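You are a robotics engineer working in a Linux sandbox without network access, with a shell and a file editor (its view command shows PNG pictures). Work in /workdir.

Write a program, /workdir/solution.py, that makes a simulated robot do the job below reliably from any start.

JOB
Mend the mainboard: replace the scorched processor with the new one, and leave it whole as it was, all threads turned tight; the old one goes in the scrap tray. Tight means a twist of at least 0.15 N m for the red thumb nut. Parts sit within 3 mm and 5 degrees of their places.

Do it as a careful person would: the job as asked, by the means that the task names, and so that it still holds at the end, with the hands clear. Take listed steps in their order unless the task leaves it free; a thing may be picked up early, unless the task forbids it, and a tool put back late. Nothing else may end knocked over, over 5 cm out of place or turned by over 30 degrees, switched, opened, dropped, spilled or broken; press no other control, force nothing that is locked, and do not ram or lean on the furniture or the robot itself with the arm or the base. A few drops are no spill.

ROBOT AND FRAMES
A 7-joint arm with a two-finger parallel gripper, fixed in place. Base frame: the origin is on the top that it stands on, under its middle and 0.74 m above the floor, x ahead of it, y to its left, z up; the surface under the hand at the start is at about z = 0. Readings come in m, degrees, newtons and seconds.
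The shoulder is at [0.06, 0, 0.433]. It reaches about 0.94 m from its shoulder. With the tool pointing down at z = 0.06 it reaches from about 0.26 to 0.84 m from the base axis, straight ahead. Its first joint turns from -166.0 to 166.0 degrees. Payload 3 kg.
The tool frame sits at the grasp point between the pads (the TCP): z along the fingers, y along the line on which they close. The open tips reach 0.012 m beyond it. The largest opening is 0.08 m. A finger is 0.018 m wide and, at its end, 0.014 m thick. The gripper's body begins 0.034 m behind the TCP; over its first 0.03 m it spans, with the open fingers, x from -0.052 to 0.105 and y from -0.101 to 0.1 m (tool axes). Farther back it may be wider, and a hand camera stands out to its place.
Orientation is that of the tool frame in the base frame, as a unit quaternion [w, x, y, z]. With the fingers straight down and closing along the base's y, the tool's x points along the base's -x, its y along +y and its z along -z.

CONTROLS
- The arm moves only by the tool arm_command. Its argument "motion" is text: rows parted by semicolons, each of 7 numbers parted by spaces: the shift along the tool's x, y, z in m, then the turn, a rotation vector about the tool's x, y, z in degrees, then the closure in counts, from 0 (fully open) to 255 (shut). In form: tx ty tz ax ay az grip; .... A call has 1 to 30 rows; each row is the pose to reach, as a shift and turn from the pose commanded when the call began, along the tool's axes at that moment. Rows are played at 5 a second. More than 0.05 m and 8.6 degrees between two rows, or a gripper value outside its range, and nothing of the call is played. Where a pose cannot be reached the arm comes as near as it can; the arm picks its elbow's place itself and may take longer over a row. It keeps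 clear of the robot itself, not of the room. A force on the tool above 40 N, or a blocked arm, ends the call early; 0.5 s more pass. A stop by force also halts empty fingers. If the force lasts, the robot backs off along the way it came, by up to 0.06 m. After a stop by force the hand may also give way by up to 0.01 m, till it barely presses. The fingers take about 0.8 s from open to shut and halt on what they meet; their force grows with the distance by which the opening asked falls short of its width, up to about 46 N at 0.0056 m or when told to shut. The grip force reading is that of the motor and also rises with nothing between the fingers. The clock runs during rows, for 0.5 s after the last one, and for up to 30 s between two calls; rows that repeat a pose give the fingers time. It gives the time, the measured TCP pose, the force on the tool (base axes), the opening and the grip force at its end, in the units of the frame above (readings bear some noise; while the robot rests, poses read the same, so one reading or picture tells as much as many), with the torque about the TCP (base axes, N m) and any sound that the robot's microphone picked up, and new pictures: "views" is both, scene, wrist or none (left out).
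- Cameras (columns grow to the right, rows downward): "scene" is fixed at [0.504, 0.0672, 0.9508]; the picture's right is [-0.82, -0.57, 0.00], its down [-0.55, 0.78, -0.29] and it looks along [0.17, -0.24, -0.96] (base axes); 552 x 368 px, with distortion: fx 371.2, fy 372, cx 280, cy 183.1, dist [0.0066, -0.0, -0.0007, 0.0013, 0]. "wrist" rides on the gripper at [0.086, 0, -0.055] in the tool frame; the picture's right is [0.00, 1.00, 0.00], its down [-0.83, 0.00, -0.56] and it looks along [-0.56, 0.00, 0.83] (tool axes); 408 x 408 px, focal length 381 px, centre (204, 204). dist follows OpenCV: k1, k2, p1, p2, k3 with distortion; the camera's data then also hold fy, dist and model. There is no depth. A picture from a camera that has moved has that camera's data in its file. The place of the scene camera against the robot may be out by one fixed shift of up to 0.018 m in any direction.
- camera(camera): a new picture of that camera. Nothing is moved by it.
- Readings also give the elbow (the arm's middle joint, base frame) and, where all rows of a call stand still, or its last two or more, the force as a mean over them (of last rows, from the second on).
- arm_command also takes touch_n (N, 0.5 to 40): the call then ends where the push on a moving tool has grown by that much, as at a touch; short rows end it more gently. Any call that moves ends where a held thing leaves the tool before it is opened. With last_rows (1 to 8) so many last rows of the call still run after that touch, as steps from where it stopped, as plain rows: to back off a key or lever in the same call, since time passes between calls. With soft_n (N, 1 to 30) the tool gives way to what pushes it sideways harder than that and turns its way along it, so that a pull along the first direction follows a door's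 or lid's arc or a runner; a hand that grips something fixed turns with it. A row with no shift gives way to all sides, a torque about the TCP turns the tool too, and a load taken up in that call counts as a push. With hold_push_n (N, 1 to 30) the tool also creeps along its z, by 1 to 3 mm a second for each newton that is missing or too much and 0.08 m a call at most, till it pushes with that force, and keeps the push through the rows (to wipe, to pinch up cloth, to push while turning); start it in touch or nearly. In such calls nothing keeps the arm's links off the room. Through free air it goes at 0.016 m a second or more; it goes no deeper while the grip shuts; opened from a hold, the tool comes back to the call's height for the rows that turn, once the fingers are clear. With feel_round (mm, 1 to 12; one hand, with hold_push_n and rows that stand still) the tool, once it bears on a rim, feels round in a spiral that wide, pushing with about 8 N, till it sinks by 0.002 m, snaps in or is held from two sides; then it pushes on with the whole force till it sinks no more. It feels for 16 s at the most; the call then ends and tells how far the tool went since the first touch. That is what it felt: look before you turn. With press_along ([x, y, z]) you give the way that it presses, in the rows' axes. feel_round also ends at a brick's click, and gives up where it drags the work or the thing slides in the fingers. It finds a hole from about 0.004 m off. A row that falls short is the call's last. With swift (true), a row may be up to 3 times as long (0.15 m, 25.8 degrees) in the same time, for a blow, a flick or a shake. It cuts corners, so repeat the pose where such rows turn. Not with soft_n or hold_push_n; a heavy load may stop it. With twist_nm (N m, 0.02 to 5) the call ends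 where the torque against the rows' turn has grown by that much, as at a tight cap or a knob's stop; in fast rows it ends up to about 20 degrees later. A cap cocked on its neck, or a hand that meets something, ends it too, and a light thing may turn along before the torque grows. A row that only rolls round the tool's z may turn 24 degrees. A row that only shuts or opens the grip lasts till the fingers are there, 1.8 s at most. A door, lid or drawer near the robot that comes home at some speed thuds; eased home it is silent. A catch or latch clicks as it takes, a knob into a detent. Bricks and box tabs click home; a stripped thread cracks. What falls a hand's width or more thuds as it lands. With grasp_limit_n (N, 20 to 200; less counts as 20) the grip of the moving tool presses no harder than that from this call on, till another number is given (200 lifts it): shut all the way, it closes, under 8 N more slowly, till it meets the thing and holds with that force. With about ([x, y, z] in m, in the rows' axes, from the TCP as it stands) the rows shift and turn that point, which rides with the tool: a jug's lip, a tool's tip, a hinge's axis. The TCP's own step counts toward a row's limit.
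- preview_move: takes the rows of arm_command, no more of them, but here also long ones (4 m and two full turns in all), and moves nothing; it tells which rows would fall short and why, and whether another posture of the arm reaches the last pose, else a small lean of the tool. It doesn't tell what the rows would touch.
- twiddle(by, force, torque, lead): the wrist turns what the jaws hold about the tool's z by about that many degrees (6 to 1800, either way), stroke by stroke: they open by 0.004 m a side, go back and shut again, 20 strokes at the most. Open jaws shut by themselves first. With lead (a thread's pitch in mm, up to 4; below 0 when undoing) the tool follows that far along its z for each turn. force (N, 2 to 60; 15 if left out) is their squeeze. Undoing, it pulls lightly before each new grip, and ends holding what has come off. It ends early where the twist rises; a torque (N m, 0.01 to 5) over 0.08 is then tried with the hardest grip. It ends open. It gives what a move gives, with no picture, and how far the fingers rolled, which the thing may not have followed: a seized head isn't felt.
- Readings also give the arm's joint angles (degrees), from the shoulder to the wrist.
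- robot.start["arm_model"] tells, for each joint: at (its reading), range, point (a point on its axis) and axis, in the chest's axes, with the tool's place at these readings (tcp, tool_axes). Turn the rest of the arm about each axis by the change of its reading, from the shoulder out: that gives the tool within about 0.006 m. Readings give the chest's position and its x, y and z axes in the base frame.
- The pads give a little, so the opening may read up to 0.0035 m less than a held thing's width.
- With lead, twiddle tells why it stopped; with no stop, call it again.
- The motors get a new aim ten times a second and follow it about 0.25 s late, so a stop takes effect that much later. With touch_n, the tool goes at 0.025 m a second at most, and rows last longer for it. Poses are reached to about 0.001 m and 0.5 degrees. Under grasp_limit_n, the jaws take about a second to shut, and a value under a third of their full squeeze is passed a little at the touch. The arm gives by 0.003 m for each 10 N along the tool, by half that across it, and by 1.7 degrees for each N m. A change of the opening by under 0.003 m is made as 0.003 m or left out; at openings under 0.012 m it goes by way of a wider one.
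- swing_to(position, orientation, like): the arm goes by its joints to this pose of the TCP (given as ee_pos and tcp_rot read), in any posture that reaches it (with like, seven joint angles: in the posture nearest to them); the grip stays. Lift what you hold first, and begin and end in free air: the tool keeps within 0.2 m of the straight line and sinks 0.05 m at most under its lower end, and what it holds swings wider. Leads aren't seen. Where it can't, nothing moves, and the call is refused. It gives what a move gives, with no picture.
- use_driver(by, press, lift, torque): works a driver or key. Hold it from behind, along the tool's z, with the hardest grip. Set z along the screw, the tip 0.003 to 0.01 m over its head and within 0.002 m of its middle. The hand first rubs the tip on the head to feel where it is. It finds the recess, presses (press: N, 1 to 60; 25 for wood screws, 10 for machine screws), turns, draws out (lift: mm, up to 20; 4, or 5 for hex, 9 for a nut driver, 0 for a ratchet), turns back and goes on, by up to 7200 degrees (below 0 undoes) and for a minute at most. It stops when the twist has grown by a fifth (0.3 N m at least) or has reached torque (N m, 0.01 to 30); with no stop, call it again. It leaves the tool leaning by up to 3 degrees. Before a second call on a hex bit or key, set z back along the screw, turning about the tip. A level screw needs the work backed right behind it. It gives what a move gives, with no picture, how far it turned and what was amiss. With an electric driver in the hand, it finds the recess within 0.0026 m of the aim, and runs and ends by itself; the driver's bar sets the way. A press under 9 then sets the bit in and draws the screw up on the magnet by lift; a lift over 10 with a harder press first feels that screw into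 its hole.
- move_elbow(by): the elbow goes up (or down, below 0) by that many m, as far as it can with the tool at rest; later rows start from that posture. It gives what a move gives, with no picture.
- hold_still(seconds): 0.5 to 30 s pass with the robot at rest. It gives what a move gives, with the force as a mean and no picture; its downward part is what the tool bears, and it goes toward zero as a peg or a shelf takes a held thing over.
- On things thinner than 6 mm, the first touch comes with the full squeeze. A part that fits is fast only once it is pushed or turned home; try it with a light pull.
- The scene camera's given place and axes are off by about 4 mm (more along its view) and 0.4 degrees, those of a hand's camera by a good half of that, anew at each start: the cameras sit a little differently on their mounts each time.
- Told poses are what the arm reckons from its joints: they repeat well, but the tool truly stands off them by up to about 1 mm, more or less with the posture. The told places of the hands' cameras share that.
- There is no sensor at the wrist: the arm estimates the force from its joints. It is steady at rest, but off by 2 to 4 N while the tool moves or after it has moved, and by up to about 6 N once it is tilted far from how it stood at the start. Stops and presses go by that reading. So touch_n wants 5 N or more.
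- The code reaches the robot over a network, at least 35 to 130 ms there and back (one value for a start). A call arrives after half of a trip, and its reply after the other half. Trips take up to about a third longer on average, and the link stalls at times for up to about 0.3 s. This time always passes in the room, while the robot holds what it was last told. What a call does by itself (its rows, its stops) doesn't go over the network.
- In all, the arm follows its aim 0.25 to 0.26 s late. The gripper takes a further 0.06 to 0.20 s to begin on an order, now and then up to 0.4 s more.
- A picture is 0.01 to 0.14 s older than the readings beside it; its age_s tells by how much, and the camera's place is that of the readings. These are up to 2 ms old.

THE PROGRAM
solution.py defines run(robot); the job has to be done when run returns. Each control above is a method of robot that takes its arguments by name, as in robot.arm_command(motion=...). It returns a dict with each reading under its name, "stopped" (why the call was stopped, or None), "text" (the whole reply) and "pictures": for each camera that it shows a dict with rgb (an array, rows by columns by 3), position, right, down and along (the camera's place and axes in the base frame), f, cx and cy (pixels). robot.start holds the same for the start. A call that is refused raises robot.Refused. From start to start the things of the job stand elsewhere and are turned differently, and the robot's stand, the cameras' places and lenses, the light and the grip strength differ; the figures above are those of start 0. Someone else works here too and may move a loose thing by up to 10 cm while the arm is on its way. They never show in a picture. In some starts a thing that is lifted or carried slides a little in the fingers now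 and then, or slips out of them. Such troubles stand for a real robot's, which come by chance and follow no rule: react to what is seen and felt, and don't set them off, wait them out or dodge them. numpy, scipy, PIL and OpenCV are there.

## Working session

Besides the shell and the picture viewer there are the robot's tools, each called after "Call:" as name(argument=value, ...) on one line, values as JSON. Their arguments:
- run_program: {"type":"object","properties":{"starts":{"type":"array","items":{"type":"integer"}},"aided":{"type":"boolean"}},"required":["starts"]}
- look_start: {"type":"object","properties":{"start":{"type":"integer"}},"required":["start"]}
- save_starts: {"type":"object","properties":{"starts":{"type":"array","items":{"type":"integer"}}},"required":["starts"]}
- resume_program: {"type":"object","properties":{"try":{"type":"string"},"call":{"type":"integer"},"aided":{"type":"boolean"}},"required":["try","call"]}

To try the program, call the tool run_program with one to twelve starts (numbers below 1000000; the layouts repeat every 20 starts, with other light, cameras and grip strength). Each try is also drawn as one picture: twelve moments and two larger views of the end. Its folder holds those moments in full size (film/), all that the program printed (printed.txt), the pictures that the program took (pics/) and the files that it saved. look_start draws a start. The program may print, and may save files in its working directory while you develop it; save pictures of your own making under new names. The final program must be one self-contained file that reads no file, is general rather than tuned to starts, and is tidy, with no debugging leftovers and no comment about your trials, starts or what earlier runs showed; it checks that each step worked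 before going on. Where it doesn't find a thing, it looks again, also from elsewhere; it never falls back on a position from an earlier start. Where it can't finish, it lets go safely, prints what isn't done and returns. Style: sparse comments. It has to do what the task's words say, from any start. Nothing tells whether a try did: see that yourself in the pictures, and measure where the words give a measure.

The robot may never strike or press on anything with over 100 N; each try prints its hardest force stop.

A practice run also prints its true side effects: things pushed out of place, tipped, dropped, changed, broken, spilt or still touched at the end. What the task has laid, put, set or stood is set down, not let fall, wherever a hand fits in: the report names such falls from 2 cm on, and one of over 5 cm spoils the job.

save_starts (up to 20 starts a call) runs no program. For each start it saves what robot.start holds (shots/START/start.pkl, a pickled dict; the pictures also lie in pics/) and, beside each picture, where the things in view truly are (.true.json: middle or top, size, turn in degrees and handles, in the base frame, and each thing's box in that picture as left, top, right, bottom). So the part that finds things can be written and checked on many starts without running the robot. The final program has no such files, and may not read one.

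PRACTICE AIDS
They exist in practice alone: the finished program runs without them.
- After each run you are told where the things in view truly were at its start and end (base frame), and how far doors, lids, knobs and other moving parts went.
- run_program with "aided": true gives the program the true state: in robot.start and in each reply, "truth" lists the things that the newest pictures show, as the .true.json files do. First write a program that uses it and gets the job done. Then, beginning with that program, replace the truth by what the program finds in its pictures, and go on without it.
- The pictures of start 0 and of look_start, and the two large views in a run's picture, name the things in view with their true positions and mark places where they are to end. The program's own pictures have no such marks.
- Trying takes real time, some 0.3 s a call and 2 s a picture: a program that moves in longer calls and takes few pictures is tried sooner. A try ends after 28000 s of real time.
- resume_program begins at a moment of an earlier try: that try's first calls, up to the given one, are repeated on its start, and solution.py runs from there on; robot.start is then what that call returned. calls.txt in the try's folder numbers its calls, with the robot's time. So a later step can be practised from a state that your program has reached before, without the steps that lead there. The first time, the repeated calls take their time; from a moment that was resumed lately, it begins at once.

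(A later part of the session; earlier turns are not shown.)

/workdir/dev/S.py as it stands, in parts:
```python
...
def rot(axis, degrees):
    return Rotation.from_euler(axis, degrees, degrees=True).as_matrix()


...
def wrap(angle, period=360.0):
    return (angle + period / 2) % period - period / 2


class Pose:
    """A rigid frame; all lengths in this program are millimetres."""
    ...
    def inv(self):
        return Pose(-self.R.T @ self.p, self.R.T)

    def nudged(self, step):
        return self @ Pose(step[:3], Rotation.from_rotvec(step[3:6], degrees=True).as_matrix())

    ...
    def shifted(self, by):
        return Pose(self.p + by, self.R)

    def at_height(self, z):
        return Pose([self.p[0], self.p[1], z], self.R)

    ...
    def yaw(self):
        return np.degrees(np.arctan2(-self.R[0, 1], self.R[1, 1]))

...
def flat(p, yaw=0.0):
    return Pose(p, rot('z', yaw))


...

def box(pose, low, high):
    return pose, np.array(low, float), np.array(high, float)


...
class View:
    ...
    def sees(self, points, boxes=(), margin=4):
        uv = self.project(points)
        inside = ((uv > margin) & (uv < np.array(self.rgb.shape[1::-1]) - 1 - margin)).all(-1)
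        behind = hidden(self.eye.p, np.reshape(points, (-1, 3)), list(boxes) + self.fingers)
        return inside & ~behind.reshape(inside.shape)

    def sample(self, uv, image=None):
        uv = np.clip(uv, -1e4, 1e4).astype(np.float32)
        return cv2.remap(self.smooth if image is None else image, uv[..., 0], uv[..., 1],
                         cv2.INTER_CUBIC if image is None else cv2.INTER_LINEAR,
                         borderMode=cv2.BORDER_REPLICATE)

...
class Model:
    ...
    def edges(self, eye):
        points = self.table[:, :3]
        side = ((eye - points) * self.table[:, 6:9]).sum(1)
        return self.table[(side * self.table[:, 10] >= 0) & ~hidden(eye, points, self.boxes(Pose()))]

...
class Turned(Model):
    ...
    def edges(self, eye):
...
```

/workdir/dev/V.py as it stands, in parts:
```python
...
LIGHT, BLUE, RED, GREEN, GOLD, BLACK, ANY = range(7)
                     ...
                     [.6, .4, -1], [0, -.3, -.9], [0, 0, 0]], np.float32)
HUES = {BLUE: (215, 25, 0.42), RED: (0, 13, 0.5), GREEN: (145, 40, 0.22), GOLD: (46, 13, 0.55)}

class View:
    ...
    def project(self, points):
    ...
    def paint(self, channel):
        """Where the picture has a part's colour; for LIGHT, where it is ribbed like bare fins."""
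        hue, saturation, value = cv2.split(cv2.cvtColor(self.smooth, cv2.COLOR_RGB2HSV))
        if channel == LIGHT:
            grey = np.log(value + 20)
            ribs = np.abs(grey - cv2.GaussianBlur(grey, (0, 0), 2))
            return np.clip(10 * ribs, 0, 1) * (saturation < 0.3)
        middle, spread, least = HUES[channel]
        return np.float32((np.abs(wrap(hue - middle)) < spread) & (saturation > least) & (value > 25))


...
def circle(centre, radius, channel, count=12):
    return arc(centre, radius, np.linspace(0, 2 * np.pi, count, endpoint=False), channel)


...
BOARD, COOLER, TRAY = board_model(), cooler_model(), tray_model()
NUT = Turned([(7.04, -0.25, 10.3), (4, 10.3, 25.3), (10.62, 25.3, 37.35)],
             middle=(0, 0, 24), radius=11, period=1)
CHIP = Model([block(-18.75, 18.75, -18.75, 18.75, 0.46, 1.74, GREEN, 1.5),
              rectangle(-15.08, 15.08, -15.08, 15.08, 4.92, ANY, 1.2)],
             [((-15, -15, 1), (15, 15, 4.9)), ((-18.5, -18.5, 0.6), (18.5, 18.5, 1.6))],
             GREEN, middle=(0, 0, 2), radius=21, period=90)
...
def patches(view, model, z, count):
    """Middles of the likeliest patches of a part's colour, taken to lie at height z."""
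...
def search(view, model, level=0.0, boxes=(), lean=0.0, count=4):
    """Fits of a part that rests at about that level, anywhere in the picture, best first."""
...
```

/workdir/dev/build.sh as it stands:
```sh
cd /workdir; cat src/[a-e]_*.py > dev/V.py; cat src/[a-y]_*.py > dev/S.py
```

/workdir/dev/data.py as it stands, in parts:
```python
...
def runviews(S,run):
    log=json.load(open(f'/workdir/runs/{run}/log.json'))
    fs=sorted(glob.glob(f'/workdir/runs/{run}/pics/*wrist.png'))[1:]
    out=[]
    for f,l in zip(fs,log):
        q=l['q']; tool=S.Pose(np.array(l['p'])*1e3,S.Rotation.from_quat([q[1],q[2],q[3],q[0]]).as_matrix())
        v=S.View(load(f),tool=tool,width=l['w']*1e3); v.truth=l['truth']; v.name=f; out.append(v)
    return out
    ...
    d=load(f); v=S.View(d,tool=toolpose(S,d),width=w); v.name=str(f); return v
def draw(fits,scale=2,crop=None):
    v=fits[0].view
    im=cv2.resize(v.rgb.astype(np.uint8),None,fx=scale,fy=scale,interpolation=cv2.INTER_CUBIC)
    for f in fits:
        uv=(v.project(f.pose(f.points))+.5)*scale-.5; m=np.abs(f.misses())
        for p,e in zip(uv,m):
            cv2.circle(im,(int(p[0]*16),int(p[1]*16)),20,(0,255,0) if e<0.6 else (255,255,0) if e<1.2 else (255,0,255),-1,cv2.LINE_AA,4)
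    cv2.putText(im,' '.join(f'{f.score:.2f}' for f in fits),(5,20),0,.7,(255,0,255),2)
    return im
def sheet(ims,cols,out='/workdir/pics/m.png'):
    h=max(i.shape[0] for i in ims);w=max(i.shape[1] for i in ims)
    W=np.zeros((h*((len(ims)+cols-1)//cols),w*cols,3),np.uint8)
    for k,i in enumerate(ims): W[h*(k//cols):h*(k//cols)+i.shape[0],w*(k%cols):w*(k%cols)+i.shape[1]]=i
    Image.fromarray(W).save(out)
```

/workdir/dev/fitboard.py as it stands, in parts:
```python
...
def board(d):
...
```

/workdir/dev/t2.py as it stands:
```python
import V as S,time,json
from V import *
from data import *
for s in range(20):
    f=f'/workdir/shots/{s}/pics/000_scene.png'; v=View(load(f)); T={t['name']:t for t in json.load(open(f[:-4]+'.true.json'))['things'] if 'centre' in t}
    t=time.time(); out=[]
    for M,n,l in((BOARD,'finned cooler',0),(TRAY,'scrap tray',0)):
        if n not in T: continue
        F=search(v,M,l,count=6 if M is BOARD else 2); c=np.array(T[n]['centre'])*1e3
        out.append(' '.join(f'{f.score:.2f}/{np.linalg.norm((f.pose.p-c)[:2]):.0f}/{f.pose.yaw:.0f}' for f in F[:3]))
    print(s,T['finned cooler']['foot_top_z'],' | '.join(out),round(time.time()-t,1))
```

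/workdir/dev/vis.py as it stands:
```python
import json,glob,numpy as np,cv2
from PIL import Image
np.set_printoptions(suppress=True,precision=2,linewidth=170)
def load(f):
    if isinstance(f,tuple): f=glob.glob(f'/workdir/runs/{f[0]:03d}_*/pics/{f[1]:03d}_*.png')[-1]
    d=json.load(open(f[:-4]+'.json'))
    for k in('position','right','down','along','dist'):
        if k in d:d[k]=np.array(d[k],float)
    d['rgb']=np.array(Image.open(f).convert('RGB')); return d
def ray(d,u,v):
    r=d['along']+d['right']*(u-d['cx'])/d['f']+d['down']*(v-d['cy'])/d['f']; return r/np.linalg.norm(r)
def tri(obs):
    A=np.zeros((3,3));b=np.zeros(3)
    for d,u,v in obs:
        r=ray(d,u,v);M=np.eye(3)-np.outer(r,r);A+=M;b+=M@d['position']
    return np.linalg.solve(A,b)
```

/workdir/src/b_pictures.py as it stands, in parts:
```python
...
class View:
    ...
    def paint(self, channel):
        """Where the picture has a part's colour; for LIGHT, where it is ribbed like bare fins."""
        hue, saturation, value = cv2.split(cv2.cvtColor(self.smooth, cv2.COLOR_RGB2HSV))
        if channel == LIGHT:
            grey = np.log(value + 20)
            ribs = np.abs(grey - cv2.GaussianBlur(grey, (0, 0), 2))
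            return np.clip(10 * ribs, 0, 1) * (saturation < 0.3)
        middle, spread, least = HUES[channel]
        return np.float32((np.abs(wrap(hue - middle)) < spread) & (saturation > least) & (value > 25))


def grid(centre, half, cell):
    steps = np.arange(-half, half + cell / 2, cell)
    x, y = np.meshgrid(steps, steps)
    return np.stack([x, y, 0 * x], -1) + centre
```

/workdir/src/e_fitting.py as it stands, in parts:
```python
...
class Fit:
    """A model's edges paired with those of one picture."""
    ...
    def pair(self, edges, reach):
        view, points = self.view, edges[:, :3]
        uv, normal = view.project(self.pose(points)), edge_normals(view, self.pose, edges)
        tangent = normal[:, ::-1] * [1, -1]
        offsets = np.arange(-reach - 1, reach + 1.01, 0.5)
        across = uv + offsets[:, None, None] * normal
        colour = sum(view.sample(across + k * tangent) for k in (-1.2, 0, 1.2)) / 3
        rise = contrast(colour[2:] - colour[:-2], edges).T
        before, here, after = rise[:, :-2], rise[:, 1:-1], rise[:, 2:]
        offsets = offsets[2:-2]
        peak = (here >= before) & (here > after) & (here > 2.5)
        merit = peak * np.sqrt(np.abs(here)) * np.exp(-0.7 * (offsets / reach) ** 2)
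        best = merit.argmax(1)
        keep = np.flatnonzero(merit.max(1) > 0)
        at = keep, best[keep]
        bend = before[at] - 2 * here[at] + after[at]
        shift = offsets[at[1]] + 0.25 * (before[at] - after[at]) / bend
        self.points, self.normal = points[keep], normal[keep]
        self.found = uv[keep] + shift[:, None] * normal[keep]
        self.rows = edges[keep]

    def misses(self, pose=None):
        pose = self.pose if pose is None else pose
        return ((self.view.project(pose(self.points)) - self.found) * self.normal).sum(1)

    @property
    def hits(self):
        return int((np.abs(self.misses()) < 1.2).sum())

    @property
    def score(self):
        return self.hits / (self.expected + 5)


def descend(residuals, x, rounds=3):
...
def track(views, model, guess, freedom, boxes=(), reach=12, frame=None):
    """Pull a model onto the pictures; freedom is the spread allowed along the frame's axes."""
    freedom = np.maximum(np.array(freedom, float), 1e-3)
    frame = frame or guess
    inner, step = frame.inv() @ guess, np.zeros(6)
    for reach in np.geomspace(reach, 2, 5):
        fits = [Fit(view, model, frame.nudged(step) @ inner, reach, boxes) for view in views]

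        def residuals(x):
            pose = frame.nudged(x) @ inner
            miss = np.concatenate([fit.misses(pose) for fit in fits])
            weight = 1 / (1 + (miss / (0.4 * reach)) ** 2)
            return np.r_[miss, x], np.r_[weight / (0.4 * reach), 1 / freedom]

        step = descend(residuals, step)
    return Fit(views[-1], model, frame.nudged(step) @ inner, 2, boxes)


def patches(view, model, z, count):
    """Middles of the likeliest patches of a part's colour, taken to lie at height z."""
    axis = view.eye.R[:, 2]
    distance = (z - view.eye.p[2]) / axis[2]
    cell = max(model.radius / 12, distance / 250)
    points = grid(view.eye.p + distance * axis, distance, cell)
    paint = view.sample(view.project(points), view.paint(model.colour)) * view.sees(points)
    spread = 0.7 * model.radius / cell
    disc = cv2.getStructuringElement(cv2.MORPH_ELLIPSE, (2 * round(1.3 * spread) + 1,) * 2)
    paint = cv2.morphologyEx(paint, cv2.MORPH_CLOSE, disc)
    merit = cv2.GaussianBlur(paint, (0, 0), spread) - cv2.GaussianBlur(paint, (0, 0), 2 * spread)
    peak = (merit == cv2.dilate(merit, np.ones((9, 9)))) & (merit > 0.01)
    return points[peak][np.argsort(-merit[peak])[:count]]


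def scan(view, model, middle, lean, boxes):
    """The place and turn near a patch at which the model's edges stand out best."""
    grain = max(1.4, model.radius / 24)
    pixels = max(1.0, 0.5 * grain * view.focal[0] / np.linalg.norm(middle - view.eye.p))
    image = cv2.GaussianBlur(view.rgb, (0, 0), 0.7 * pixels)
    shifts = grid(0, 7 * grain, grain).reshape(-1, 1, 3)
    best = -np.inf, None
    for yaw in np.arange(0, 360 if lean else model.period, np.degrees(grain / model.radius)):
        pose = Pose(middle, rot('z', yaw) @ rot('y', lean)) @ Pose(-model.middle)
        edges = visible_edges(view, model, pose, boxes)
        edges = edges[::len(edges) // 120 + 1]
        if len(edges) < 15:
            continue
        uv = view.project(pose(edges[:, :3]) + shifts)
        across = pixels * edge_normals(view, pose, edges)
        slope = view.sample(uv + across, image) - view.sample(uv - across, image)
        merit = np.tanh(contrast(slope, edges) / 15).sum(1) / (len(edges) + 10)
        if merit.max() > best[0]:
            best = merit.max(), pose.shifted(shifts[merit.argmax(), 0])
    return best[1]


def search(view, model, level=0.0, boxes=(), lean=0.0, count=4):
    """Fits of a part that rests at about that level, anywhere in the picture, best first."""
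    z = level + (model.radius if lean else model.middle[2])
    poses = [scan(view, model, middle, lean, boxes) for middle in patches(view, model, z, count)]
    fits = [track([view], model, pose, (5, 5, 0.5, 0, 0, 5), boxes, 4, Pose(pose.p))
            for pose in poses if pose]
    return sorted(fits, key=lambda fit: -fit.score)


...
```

```bash
cd /workdir && python - <<'E'
p='/workdir/src/b_pictures.py'; s=open(p).read()
s=s.replace('''        hue, saturation, value = cv2.split(cv2.cvtColor(self.smooth, cv2.COLOR_RGB2HSV))
''','''        dimmest = self.smooth.min(2)
        white = np.median(self.smooth[dimmest >= np.percentile(dimmest, 75)], 0) + 1
        balanced = self.smooth * np.clip(white.mean() / white, 0.75, 1.35)
        hue, saturation, value = cv2.split(cv2.cvtColor(balanced, cv2.COLOR_RGB2HSV))
''').replace("HUES = {BLUE: (215, 25, 0.42), RED: (0, 13, 0.5), GREEN: (145, 40, 0.22), GOLD: (46, 13, 0.55)}","HUES = {BLUE: (217, 20, 0.42), RED: (0, 13, 0.5), GREEN: (155, 35, 0.25), GOLD: (48, 15, 0.45)}")
open(p,'w').write(s)
E
sh dev/build.sh; cd dev; python t2.py | cut -d' ' -f1,4-; cat > t3.py <<'E'
import V as S,time,json
from V import *
from data import *
for s in (10,19,4,17,7,8):
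    VV=runviews(S,f'009_start{s}'); T={t['name']:t for v in VV for t in v.truth if 'centre' in t}
    for M,n,l,ks in((BOARD,'finned cooler',0,(0,2,4,7)),(TRAY,'scrap tray',0,(0,11)),(CHIP,'processor',15,(0,8,9,10)),(COOLER,'finned cooler',26.7,(0,1,2,4,5)),(NUT,'finned cooler',31.7,(0,2,6))):
        out=[];t=time.time()
        for k in ks:
            F=search(VV[k],M,l); c=np.array(T[n]['centre'])*1e3
            out.append(' '.join(f'{f.score:.2f}/{np.linalg.norm((f.pose.p-c)[:2]):.0f}/{f.pose.yaw:.0f}' for f in F[:3 if M is NUT else 2]))
        print(s,' | '.join(out),round((time.time()-t)/len(ks),1))
E
python t3.py
```

```text
0 0.91/7/0 0.44/503/88 0.37/288/88 | 0.95/7/22 0.21/502/48 6.1
1 0.93/20/0 0.39/246/-56 0.33/418/-86 | 0.94/20/87 0.13/497/119 5.8
2 0.88/5/-0 0.37/413/177 0.32/278/83 5.1
3 0.93/6/0 0.34/293/85 0.32/418/-76 | 0.87/7/2 0.39/598/122 5.8
4 0.94/17/-1 0.34/442/-85 0.32/482/-63 5.4
5 0.90/13/0 0.41/406/9 0.37/235/85 5.2
6 0.87/14/0 0.40/775/66 0.30/427/78 4.4
7 0.96/11/-0 0.37/404/94 0.29/267/-169 5.7
8 0.96/17/-0 0.49/422/-1 0.36/423/-17 | 0.94/18/1 0.18/470/25 5.4
9 0.94/16/0 0.47/275/-34 0.31/433/107 4.7
10 0.96/9/-0 0.39/432/9 0.36/469/84 | 0.94/9/54 0.09/517/18 5.4
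11 0.92/15/0 0.28/616/42 0.27/439/42 5.3
12 0.92/4/0 0.31/246/79 0.30/442/106 | 0.94/3/15 0.11/550/16 5.5
13 0.85/7/0 0.35/302/-41 0.33/487/-60 | 0.94/8/53 0.22/596/122 5.6
14 0.96/12/0 0.29/600/42 0.27/416/-73 4.5
15 0.96/15/0 0.35/466/86 0.30/231/-53 | 0.94/14/7 0.31/516/91 6.0
16 0.95/12/0 0.36/307/-33 0.25/419/69 | 0.94/12/57 0.47/506/90 6.2
17 0.92/6/-0 0.39/468/-16 0.28/275/-100 4.8
18 0.96/20/0 0.34/259/-76 0.27/476/78 | 0.94/18/27 0.23/687/6 5.0
19 0.94/13/-0 0.43/459/-36 0.37/235/86 5.1
10 0.91/1/0 0.21/338/-93 | 0.75/1/0 0.26/250/61 | 0.85/2/0 | 0.19/16/5 1.4
10 0.87/1/55 | 0.72/2/55 0.3
10 0.88/1/-0 | 0.95/1/0 | 0.56/6/0 | 0.88/1/0 0.2
10 0.37/77/-1 0.32/162/32 | 0.43/11/171 0.36/31/160 | 0.37/173/11 0.33/28/60 | 0.32/34/54 0.26/31/169 | 0.47/19/0 0.45/28/20 1.2
10 0.82/50/-2 0.78/49/-1 | 0.94/49/0 0.92/51/-0 | 0.83/51/-0 0.44/50/-0 0.2
19 0.91/5/0 0.20/345/4 | 0.78/3/0 0.29/264/52 | 0.81/4/0 | 0.38/24/1 1.3
19 0.59/15/177 | 0.94/4/176 0.3
19 0.90/4/0 | 0.96/4/0 | 0.57/2/0 | 0.87/3/0 0.2
19 0.37/167/32 0.30/228/167 | 0.55/183/92 0.44/19/18 | 0.36/157/1 0.32/170/178 | 0.43/36/124 0.36/29/60 | 0.43/47/4 0.40/33/161 1.1
19 0.84/45/-0 0.75/55/3 | 0.94/49/-0 0.92/51/-0 | 0.81/46/-0 0.29/55/-0 0.3
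4 0.91/2/0 0.16/349/172 | 0.81/3/0 0.32/289/-89 | 0.84/2/0 | 0.11/52/-56 1.7
4 0.67/3/78 | 0.94/2/78 0.3
4 0.87/3/-0 | 0.94/1/0 | 0.57/7/90 | 0.89/3/0 0.2
4 0.30/213/1 0.27/158/37 | 0.52/191/67 0.48/25/18 | 0.37/163/5 0.35/9/171 | 0.44/199/94 0.34/41/90 | 0.48/19/0 0.40/33/18 1.3
4 0.84/52/-0 0.68/47/-3 | 0.94/48/1 0.92/51/-0 | 0.74/53/-0 0.50/47/-0 0.2
17 0.92/2/-0 0.17/375/35 | 0.75/1/-0 0.31/290/-90 | 0.83/3/-0 | 0.22/19/-0 1.6
17 0.92/3/121 | 0.74/2/120 0.3
17 0.90/3/-0 | 0.95/2/-0 | 0.41/12/0 | 0.89/1/-0 0.2
17 0.35/76/-1 0.32/205/36 | 0.52/25/17 0.41/202/125 | 0.48/14/-0 0.36/168/7 | 0.44/42/91 0.36/32/166 | 0.46/33/161 0.21/189/44 0.9
17 0.69/50/-6 0.54/49/0 | 0.90/50/5 0.79/49/-3 | 0.64/52/4 0.47/47/-0 0.2
7 0.90/3/-0 0.29/363/175 | 0.79/1/0 0.21/257/83 | 0.81/2/0 | 0.32/21/0 1.4
7 0.94/3/7 | 0.67/4/6 0.3
7 0.96/5/0 | 0.95/1/0 | 0.58/5/0 | 0.89/1/0 0.2
7 0.38/230/167 0.33/167/32 | 0.51/31/178 0.49/182/110 | 0.40/163/173 0.33/26/120 | 0.42/35/124 0.36/181/138 | 0.48/35/3 0.39/39/20 1.2
7 0.87/54/0 0.85/47/0 | 0.90/52/5 0.85/50/-5 | 0.52/48/-0 0.14/36/0 0.2
8 0.91/1/-0 0.17/369/35 | 0.81/0/0 0.25/251/64 | 0.85/0/-0 | 0.40/21/-0 1.3
8 0.36/11/4 | 0.94/0/2 0.41/233/88 0.4
8 0.91/2/-0 | 0.96/1/0 | 0.58/5/0 | 0.87/1/-0 0.2
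8 0.34/158/30 0.33/214/1 | 0.52/179/94 0.41/13/0 | 0.40/164/1 0.31/29/60 | 0.42/34/123 0.39/184/102 | 0.41/35/17 0.31/88/156 0.9
8 0.85/51/-1 0.81/48/-0 | 0.95/50/0 0.94/49/-0 | 0.86/50/-0 0.40/48/-0 0.2
```

```bash
cd /workdir/dev; cat > t4.py <<'E'
import V as S,time,json
from V import *
from data import *
ims=[]
def add(v,M,l):
    F=search(v,M,l); ims.append(draw(F[:1],1) if F else v.rgb.astype(np.uint8)); p=(v.paint(M.colour)*255).astype(np.uint8); p=np.dstack([p]*3)
    for q in patches(v,M,l+M.middle[2],4): cv2.circle(p,tuple(int(x) for x in v.project(q)),4,(255,0,0),-1)
    ims.append(p)
R={s:runviews(S,f'009_start{s}') for s in (8,19,17)}
add(R[8][0],TRAY,0);add(R[19][0],TRAY,0);add(R[17][9],CHIP,15);add(R[17][0],COOLER,26.7);add(R[17][2],COOLER,26.7);add(R[17][11],TRAY,0)
sheet(ims,4)
E
python t4.py
```

```text
(no output)
```

View /workdir/pics/m.png

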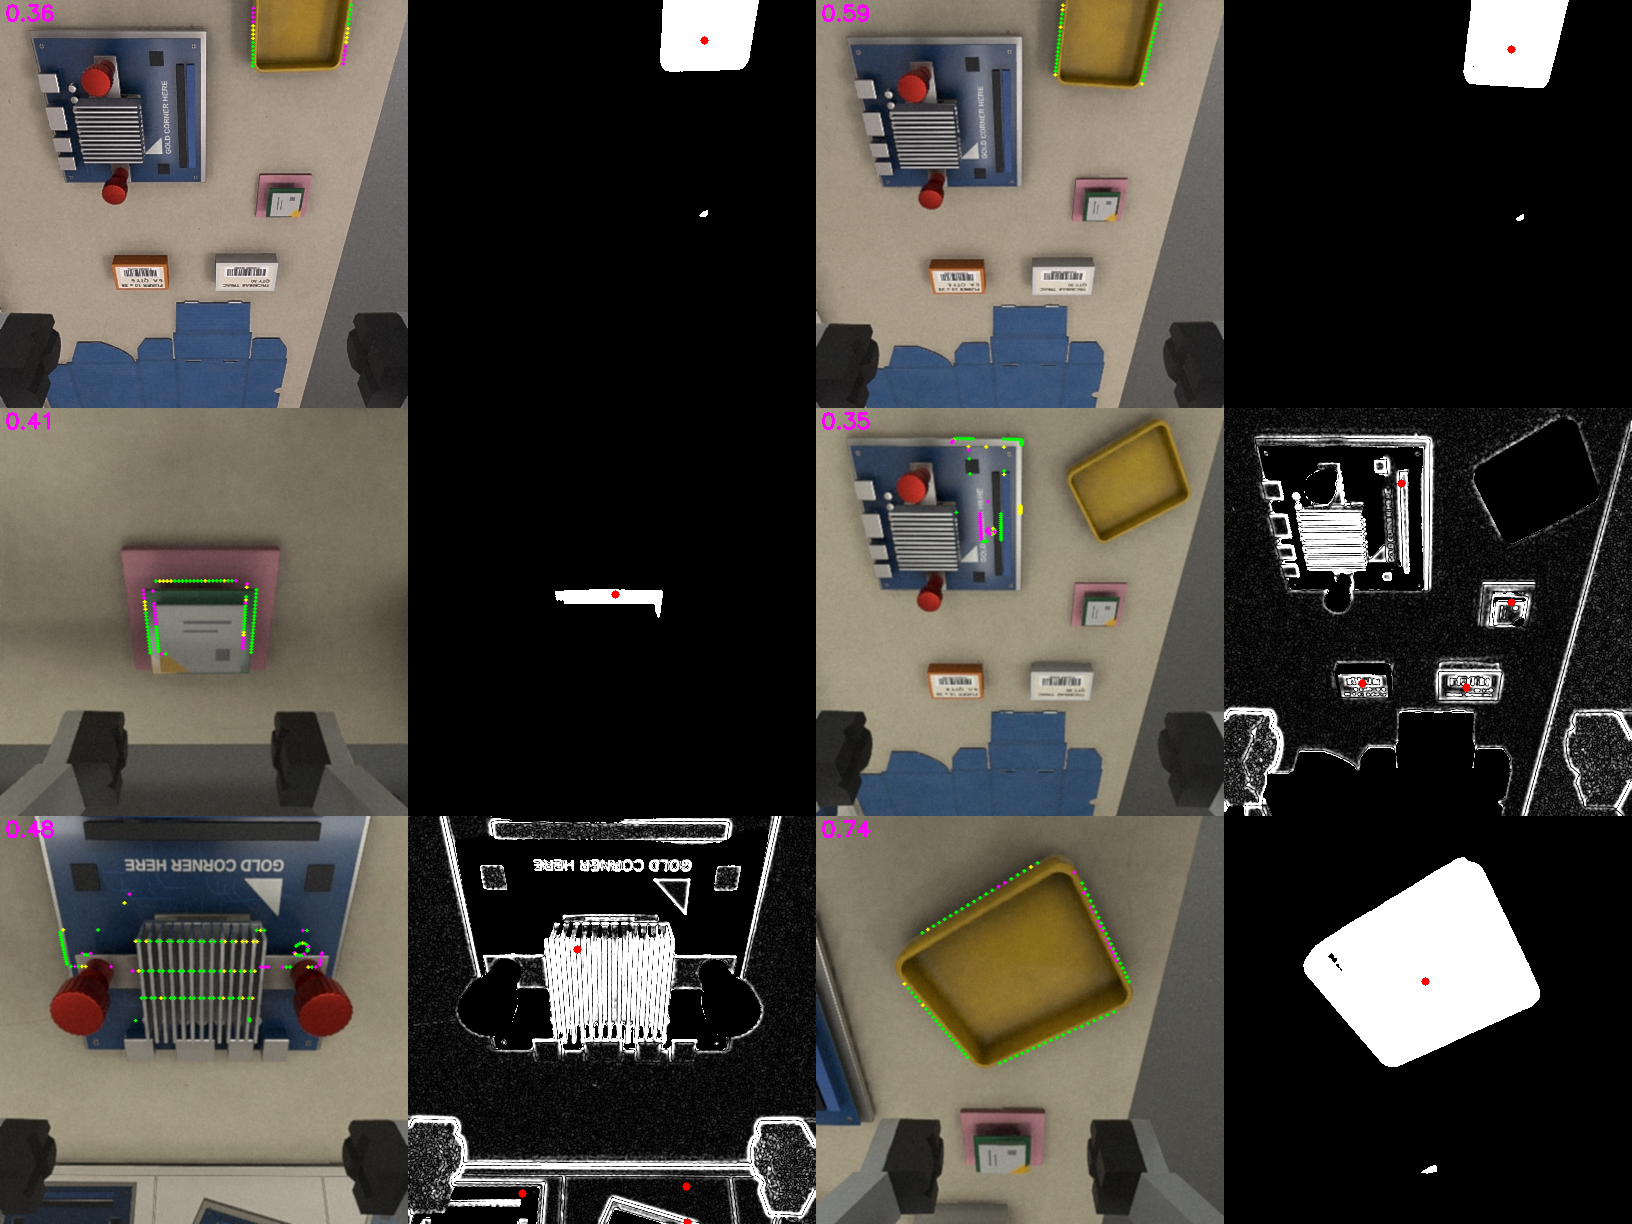

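```bash
cd /workdir && python - <<'E'
p='/workdir/src/b_pictures.py'; s=open(p).read()
s=s.replace('''            ribs = np.abs(grey - cv2.GaussianBlur(grey, (0, 0), 2))
            return np.clip(10 * ribs, 0, 1) * (saturation < 0.3)
''','''            ribs = (np.abs(grey - cv2.GaussianBlur(grey, (0, 0), 2)) > 0.04) & (saturation < 0.3)
            return np.float32(cv2.GaussianBlur(np.float32(ribs), (0, 0), 6) > 0.6)
''')
open(p,'w').write(s)
p='/workdir/src/e_fitting.py'; s=open(p).read()
s=s.replace("grid(0, 7 * grain, grain)","grid(0, 21, grain)")
open(p,'w').write(s)
E
sh dev/build.sh; cd dev; python t3.py | awk 'NR%5==3||NR%5==4'
```

```text
10 0.88/1/-0 | 0.95/1/0 | 0.84/2/0 | 0.88/1/0 0.5
10 0.72/1/0 0.33/191/76 | 0.60/213/134 0.45/11/171 | 0.75/1/0 0.35/184/140 | 0.74/2/0 | 0.72/2/-0 0.27/203/20 2.1
19 0.91/4/0 | 0.96/4/0 | 0.84/4/0 | 0.87/3/0 0.5
19 0.76/5/0 0.43/192/87 | 0.58/218/132 0.46/197/63 | 0.76/3/0 0.42/177/150 | 0.76/4/0 | 0.73/3/0 0.23/94/14 2.6
4 0.87/3/-0 | 0.94/1/0 | 0.84/2/0 | 0.89/3/0 0.5
4 0.71/3/0 0.37/199/3 | 0.68/2/0 0.39/198/141 | 0.69/3/179 0.36/159/-0 | 0.73/2/0 0.31/103/63 | 0.73/3/0 0.30/204/11 2.4
17 0.90/3/-0 | 0.95/2/-0 | 0.80/3/-0 | 0.89/1/-0 0.5
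17 0.74/1/-0 0.41/186/86 | 0.52/210/133 0.49/12/171 | 0.78/1/-0 0.36/181/136 | 0.76/3/-0 | 0.37/7/167 0.26/198/14 2.5
7 0.96/5/0 | 0.95/1/0 | 0.86/2/0 | 0.89/1/0 0.4
7 0.78/3/-0 0.43/184/152 | 0.56/201/92 0.40/10/172 | 0.52/3/178 0.40/163/173 | 0.75/2/0 | 0.75/2/-0 0.10/128/95 2.2
8 0.91/2/-0 | 0.96/1/0 | 0.87/1/0 | 0.87/1/-0 0.4
8 0.78/1/0 0.38/192/40 | 0.71/0/-0 0.47/209/129 | 0.61/1/2 0.44/194/119 | 0.78/0/0 0.43/75/137 | 0.73/1/-0 0.40/212/50 2.7
```

```bash
cd /workdir && python - <<'E'
p='/workdir/src/a_geometry.py'; s=open(p).read()
s='''"""Replace the scorched processor on the mainboard.

The parts are known by their shapes. Their edges are fitted to the pictures before
every pick and every placement, and each step is checked by touch and by sight.
"""
from collections import namedtuple

'''+s
s=s.replace('''def box(pose, low, high):''','''def bearing(p):
    return np.degrees(np.arctan2(p[1], p[0]))


def apart(a, b):
    return np.linalg.norm(np.subtract(a, b)[..., :2], axis=-1)


def box(pose, low, high):''')
s=s.replace('''    def at_height(self, z):''','''    def raised(self, by):
        return self.shifted((0, 0, by))

    def turned(self, degrees):
        return Pose(self.p, self.R @ rot('z', degrees))

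    def at_height(self, z):''')
open(p,'w').write(s)
p='/workdir/src/e_fitting.py'; s=open(p).read()
s=s.replace('''
    @property
    def hits(self):
        return int((np.abs(self.misses()) < 1.2).sum())

    @property
    def score(self):
        return self.hits / (self.expected + 5)
''','''

Match = namedtuple('Match', 'pose score fits')
''').replace("        self.rows = edges[keep]\n","")
s=s.replace('''    return Fit(views[-1], model, frame.nudged(step) @ inner, 2, boxes)
''','''    pose = frame.nudged(step) @ inner
    fits = [Fit(view, model, pose, 2, boxes) for view in views]
    hits = sum((np.abs(fit.misses()) < 1.2).sum() for fit in fits)
    return Match(pose, hits / (sum(fit.expected for fit in fits) + 5), fits)
''')
s=s.replace('''    fits = [track([view], model, pose, (5, 5, 0.5, 0, 0, 5), boxes, 4, Pose(pose.p))
            for pose in poses if pose]
    return sorted(fits, key=lambda fit: -fit.score)''','''    matches = [track([view], model, pose, (5, 5, 0.5, 0, 0, 5), boxes, 4, Pose(pose.p))
               for pose in poses if pose]
    return sorted(matches, key=lambda match: -match.score)''').replace('"""Fits of a part that rests','"""Matches of a part that rests')
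open(p,'w').write(s.rstrip()+'\n\n\n')
p='/workdir/dev/data.py'; s=open(p).read()
s=s.replace("def draw(fits,scale=2,crop=None):\n","def draw(ms,scale=2,k=-1):\n    fits=[m.fits[k] for m in ms]\n").replace("for f in fits),(5,20)","for f in ms),(5,20)")
open(p,'w').write(s)
E
cat > src/f_ground.py <<'E'
# ---------------------------------------------------------------- room on the bench

REACH = (330, 790)
WRIST_MIDDLE, WRIST_PLAY = 45, 140
HAND_BODY = [(-110, 57, -106, 106)]


def wrist_turn(p, yaw):
    """How far the wrist is from the middle of its range with the hand at this place and yaw."""
    return wrap(yaw - bearing(p) - WRIST_MIDDLE)


class Ground:
    """A map of the bare bench top round the board."""

    CELL = 3.0

    def __init__(self, views, board):
        self.board = board
        self.points = grid(board.p, 330, self.CELL)
        self.off_board = np.abs(board.inv()(self.points) - BOARD.middle)[..., :2].max(-1) - 77
        self.free = np.any([self.bare(view) for view in views], 0)
        self.unknown = ~self.free & (self.off_board > 0)

    def bare(self, view):
        seen = view.sees(self.points) & (self.off_board > 0)
        border = seen & (self.off_board > 10) & (self.off_board < 50)
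        if not border.any():
            return border
        colour = np.log(view.sample(view.project(self.points), cv2.GaussianBlur(view.rgb, (0, 0), 1.2)) + 10)
        colour -= np.median(colour[border], 0)
        shade = colour.mean(2)
        rough = cv2.morphologyEx(shade, cv2.MORPH_GRADIENT, np.ones((3, 3)))
        alike = seen & (np.ptp(colour, axis=2) < 0.12) & (np.abs(shade + 0.1) < 0.35) & (rough < 0.16)
        _, regions = cv2.connectedComponents(cv2.medianBlur(np.uint8(alike), 3), connectivity=4)
        touching = np.bincount(regions[border], minlength=regions.max() + 1) > 40
        return touching[regions] & (regions > 0)

    def covered(self, pose, rectangles, points):
        x, y, _ = np.moveaxis(pose.inv()(points), -1, 0)
        return np.any([(x > x0) & (x < x1) & (y > y0) & (y < y1) for x0, x1, y0, y1 in rectangles], 0)

    def reserve(self, pose, rectangles):
        taken = self.covered(pose, rectangles, self.points)
        self.free &= ~taken
        self.unknown &= ~taken

    def spot(self, footprint, near, tall=()):
        """The roomiest place for a part and the fingers, with the hand off the tall points."""
        room = cv2.distanceTransform(np.uint8(self.free), cv2.DIST_L2, 5) * self.CELL
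        reach = apart(self.points, 0)
        local = grid(0, 156, self.CELL)
        best = -np.inf, None
        for turn in range(-180, 180, 15):
            pose = flat((0, 0, 0), near.yaw + turn)
            gap = cv2.erode(room, np.uint8(self.covered(pose, footprint, local)))
            body = np.float32(self.covered(pose, HAND_BODY, local))
            risk = cv2.filter2D(np.float32(self.unknown), -1, body / body.sum())
            fine = (gap > self.CELL) & (reach > REACH[0]) & (reach < REACH[1])
            fine &= np.abs(wrist_turn(np.moveaxis(self.points, -1, 0), pose.yaw)) < WRIST_PLAY
            for point in tall:
                fine &= ~self.covered(pose, np.add(HAND_BODY, (-15, 15, -15, 15)), point - self.points)
            merit = np.minimum(gap, 22) - 20 * risk - 0.04 * apart(self.points, near.p) - 0.02 * abs(turn)
            merit[~fine] = -np.inf
            if merit.max() > best[0]:
                best = merit.max(), pose.shifted(self.points.reshape(-1, 3)[merit.argmax()])
        return best[1]


E
cat > dev/t5.py <<'E'
import S,time,json
from S import *
from data import *
ims=[]
CF=[(-61,61,-10,10),(-27,27,-27,27),(-11,11,-48,48)]; NF=[(-14,14,-32,32)]
for s in range(20):
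    f=f'/workdir/shots/{s}/pics/000_scene.png'; v=View(load(f)); T={t['name']:t for t in json.load(open(f[:-4]+'.true.json'))['things']}
    true=flat(np.array(T['finned cooler']['centre'])*[1e3,1e3,0])
    b=max((track([v],BOARD,true.shifted((x,y,0)),(20,20,0,0,0,2),reach=6) for x in(-10,0,10) for y in (-10,0,10)),key=lambda m:m.score).pose
    v.eye=v.eye.shifted(true.p-b.p)
    t=time.time();G=Ground([v],true)
    im=v.sample(v.project(G.points)).clip(0,255); im[G.free]=im[G.free]*.6+[0,90,0]
    G.reserve(flat(np.array(T['processor']['centre'])*1e3),[(-60,60,-32,32)])
    c=G.spot(CF,true); G.reserve(c,CF+[(-15,15,-66,66)]); im[G.covered(c,CF,G.points)]=(255,255,255)
    out=[c]
    for k in(-1,1):
        n=G.spot(NF,true@Pose((k*50,0,0)),[true((j*50,0,0)) for j in(-1,1)]); out.append(n)
        if n: G.reserve(n,NF); im[G.covered(n,NF,G.points)]=(255,0,0)
    print(s,[(np.round(o.p-true.p)[:2].tolist(),round(o.yaw)) for o in out if o],round(time.time()-t,1))
    ims.append(cv2.resize(im[::-1].astype(np.uint8)[20:-30,20:-20],None,fx=2,fy=2))
sheet(ims,5)
E
sh dev/build.sh; cd dev; python t5.py
```

```text
0 [([-15.0, -135.0], -30), ([0.0, 138.0], 0), ([126.0, 99.0], -90)] 1.0
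1 [([129.0, -87.0], 15), ([-51.0, -126.0], -90), ([33.0, -123.0], 0)] 1.0
2 [([42.0, -138.0], -30), ([-66.0, -126.0], -90), ([129.0, 90.0], -90)] 1.0
3 [([126.0, -90.0], 15), ([3.0, -126.0], -45), ([69.0, -153.0], -90)] 0.9
4 [([126.0, -90.0], 15), ([-51.0, -126.0], -90), ([150.0, 81.0], 30)] 0.9
5 [([24.0, -138.0], 0), ([-72.0, -126.0], 0), ([141.0, 87.0], 45)] 1.0
6 [([135.0, -87.0], 15), ([-54.0, -126.0], -90), ([30.0, -132.0], -90)] 0.9
7 [([129.0, -87.0], 15), ([3.0, -126.0], -45), ([144.0, 84.0], 45)] 1.0
8 [([129.0, -90.0], 15), ([-54.0, -126.0], -90), ([21.0, -132.0], -30)] 0.9
9 [([-15.0, -129.0], -30), ([-120.0, 18.0], -15), ([141.0, 87.0], 45)] 0.9
10 [([129.0, -90.0], 15), ([3.0, -126.0], -45), ([141.0, 87.0], 45)] 0.9
11 [([-39.0, -132.0], -30), ([0.0, 138.0], 0), ([120.0, 105.0], -90)] 0.9
12 [([-60.0, -132.0], -45), ([33.0, -123.0], 0), ([84.0, -123.0], 0)] 0.8
13 [([-27.0, -144.0], 0), ([-120.0, 18.0], -15), ([141.0, 87.0], 45)] 0.8
14 [([126.0, -90.0], 15), ([-45.0, 138.0], 0), ([30.0, -123.0], 0)] 0.8
15 [([6.0, -135.0], 0), ([-111.0, -69.0], 15), ([141.0, 87.0], 45)] 0.9
16 [([6.0, -129.0], -30), ([-102.0, -117.0], -105), ([129.0, 75.0], -90)] 0.8
17 [([0.0, -135.0], -30), ([-108.0, -81.0], 15), ([126.0, 99.0], -90)] 1.1
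18 [([-96.0, -126.0], 30), ([3.0, -126.0], -45), ([126.0, 90.0], -90)] 1.1
19 [([-60.0, -135.0], -30), ([-117.0, -45.0], 15), ([3.0, 135.0], 0)] 0.9
```

View /workdir/pics/m.png

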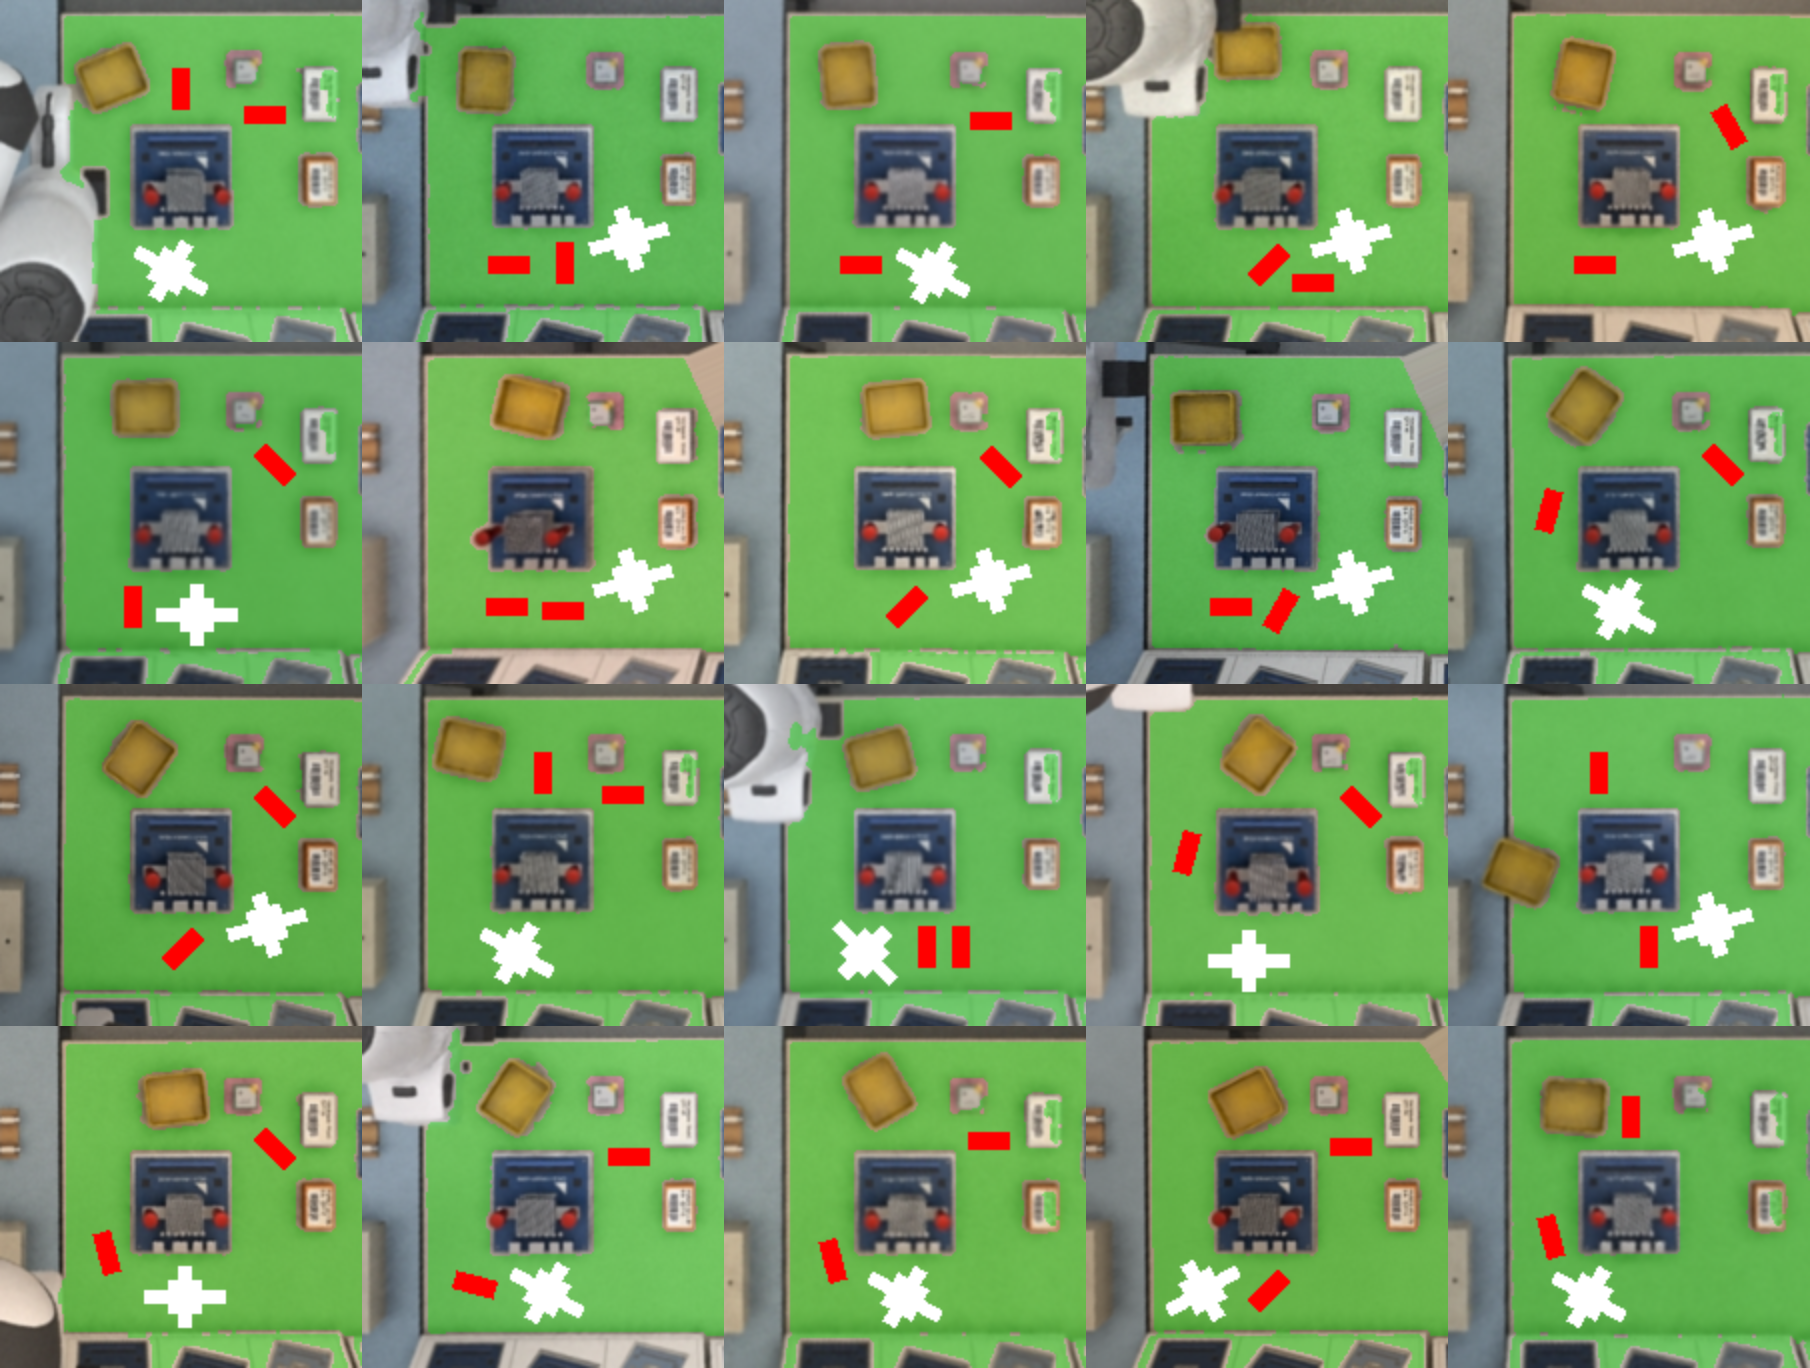

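```bash
cd /workdir && cat > src/f_ground.py <<'E'
# ---------------------------------------------------------------- room on the bench

REACH = (330, 790)
WRIST_MIDDLE, WRIST_PLAY = 45, 140
HAND_BODY = [(-110, 57, -106, 106)]


def wrist_turn(p, yaw):
    """How far the wrist is from the middle of its range with the hand at this place and yaw."""
    return wrap(yaw - bearing(p) - WRIST_MIDDLE)


def covered(pose, rectangles, points):
    x, y, _ = np.moveaxis(pose.inv()(points), -1, 0)
    return np.any([(x > x0) & (x < x1) & (y > y0) & (y < y1) for x0, x1, y0, y1 in rectangles], 0)


class Ground:
    """A map of the bare bench round the board, and of where the hand should not hang low."""

    CELL = 3.0

    def __init__(self, views, board):
        self.points = grid(board.p, 360, self.CELL)
        off_board = np.abs(board.inv()(self.points) - BOARD.middle)[..., :2].max(-1) - 75
        plain, self.free = np.any([self.surfaces(view, off_board) for view in views], 0)
        bench = np.zeros(off_board.shape, np.uint8)
        cv2.fillConvexPoly(bench, cv2.convexHull(cv2.findNonZero(np.uint8(self.free | (off_board < 0)))), 1)
        clutter = cv2.morphologyEx(np.uint8(~plain), cv2.MORPH_OPEN, disc(6))
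        self.hazard = self.inset(1 - bench) * np.float32(0.1 + 0.9 * clutter)

    def inset(self, mask):
        return cv2.distanceTransform(np.uint8(mask), cv2.DIST_L2, 5) * self.CELL

    def surfaces(self, view, off_board):
        """Wide plain areas, and those of them that are the bench top."""
        image = np.log(cv2.GaussianBlur(view.rgb, (0, 0), 1.2) + 10)
        colour = view.sample(view.project(self.points), image)
        rough = cv2.morphologyEx(colour.mean(2), cv2.MORPH_GRADIENT, disc(1))
        plain = view.sees(self.points) & (off_board > 0) & (rough < 0.14)
        border = plain & (off_board < 50)
        if not border.any():
            return plain, border
        colour -= np.median(colour[border], 0)
        alike = plain & (np.ptp(colour, axis=2) < 0.12) & (np.abs(colour.mean(2) + 0.1) < 0.35)
        plain, alike = (cv2.morphologyEx(np.uint8(mask), cv2.MORPH_OPEN, disc(7)) for mask in (plain, alike))
        count, regions = cv2.connectedComponents(alike, connectivity=4)
        touching = np.bincount(regions[border], minlength=count) > 40
        return plain > 0, touching[regions] & (regions > 0)

    def reserve(self, pose, rectangles):
        self.free &= ~covered(pose, rectangles, self.points)

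    def spot(self, footprint, near, tall=()):
        """The best place for a part and the fingers round it, with the hand off the tall points."""
        room, reach = self.inset(self.free), apart(self.points, 0)
        local = grid(0, 156, self.CELL)
        best = -np.inf, None
        for turn in range(-180, 180, 15):
            pose = flat((0, 0, 0), near.yaw + turn)
            gap = cv2.erode(room, np.uint8(covered(pose, footprint, local)))
            hazard = cv2.dilate(self.hazard, np.uint8(covered(pose, HAND_BODY, local)))
            fine = (gap > 0) & (reach > REACH[0]) & (reach < REACH[1])
            fine &= np.abs(wrist_turn(np.moveaxis(self.points, -1, 0), pose.yaw)) < WRIST_PLAY
            for point in tall:
                fine &= ~covered(pose, np.add(HAND_BODY, (-12, 12, -12, 12)), point - self.points)
            merit = np.minimum(gap, 20) - hazard - 0.04 * apart(self.points, near.p) - 0.02 * abs(turn)
            merit[~fine] = -np.inf
            if merit.max() > best[0]:
                best = merit.max(), pose.shifted(self.points.reshape(-1, 3)[merit.argmax()])
        return best[1]


E
python - <<'E'
p='/workdir/src/b_pictures.py'; s=open(p).read()
s+='''def disc(radius):
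    return cv2.getStructuringElement(cv2.MORPH_ELLIPSE, (2 * radius + 1, 2 * radius + 1))


'''
open(p,'w').write(s)
p='/workdir/src/e_fitting.py'; s=open(p).read()
s=s.replace('''    disc = cv2.getStructuringElement(cv2.MORPH_ELLIPSE, (2 * round(1.3 * spread) + 1,) * 2)
    paint = cv2.morphologyEx(paint, cv2.MORPH_CLOSE, disc)
''','''    paint = cv2.morphologyEx(paint, cv2.MORPH_CLOSE, disc(round(1.3 * spread)))
''')
open(p,'w').write(s)
E
sed -i 's/G.covered/covered/g; s/-48,48/-46,46/; s/im\[G.free\]=im\[G.free\]\*.6+\[0,90,0\]/im[G.free]=im[G.free]*.6+[0,90,0]; im[...,0]=np.clip(im[...,0]+3*G.hazard,0,255)/' dev/t5.py
sed -i 's/^    print(s,\[/    for o in out: im[covered(o,HAND_BODY,G.points)\&~covered(o,np.add(HAND_BODY,(3,-3,3,-3)),G.points)]=0\n    print(s,[/' dev/t5.py
sh dev/build.sh; cd dev; python t5.py >/dev/null
```

```text
(no output)
```

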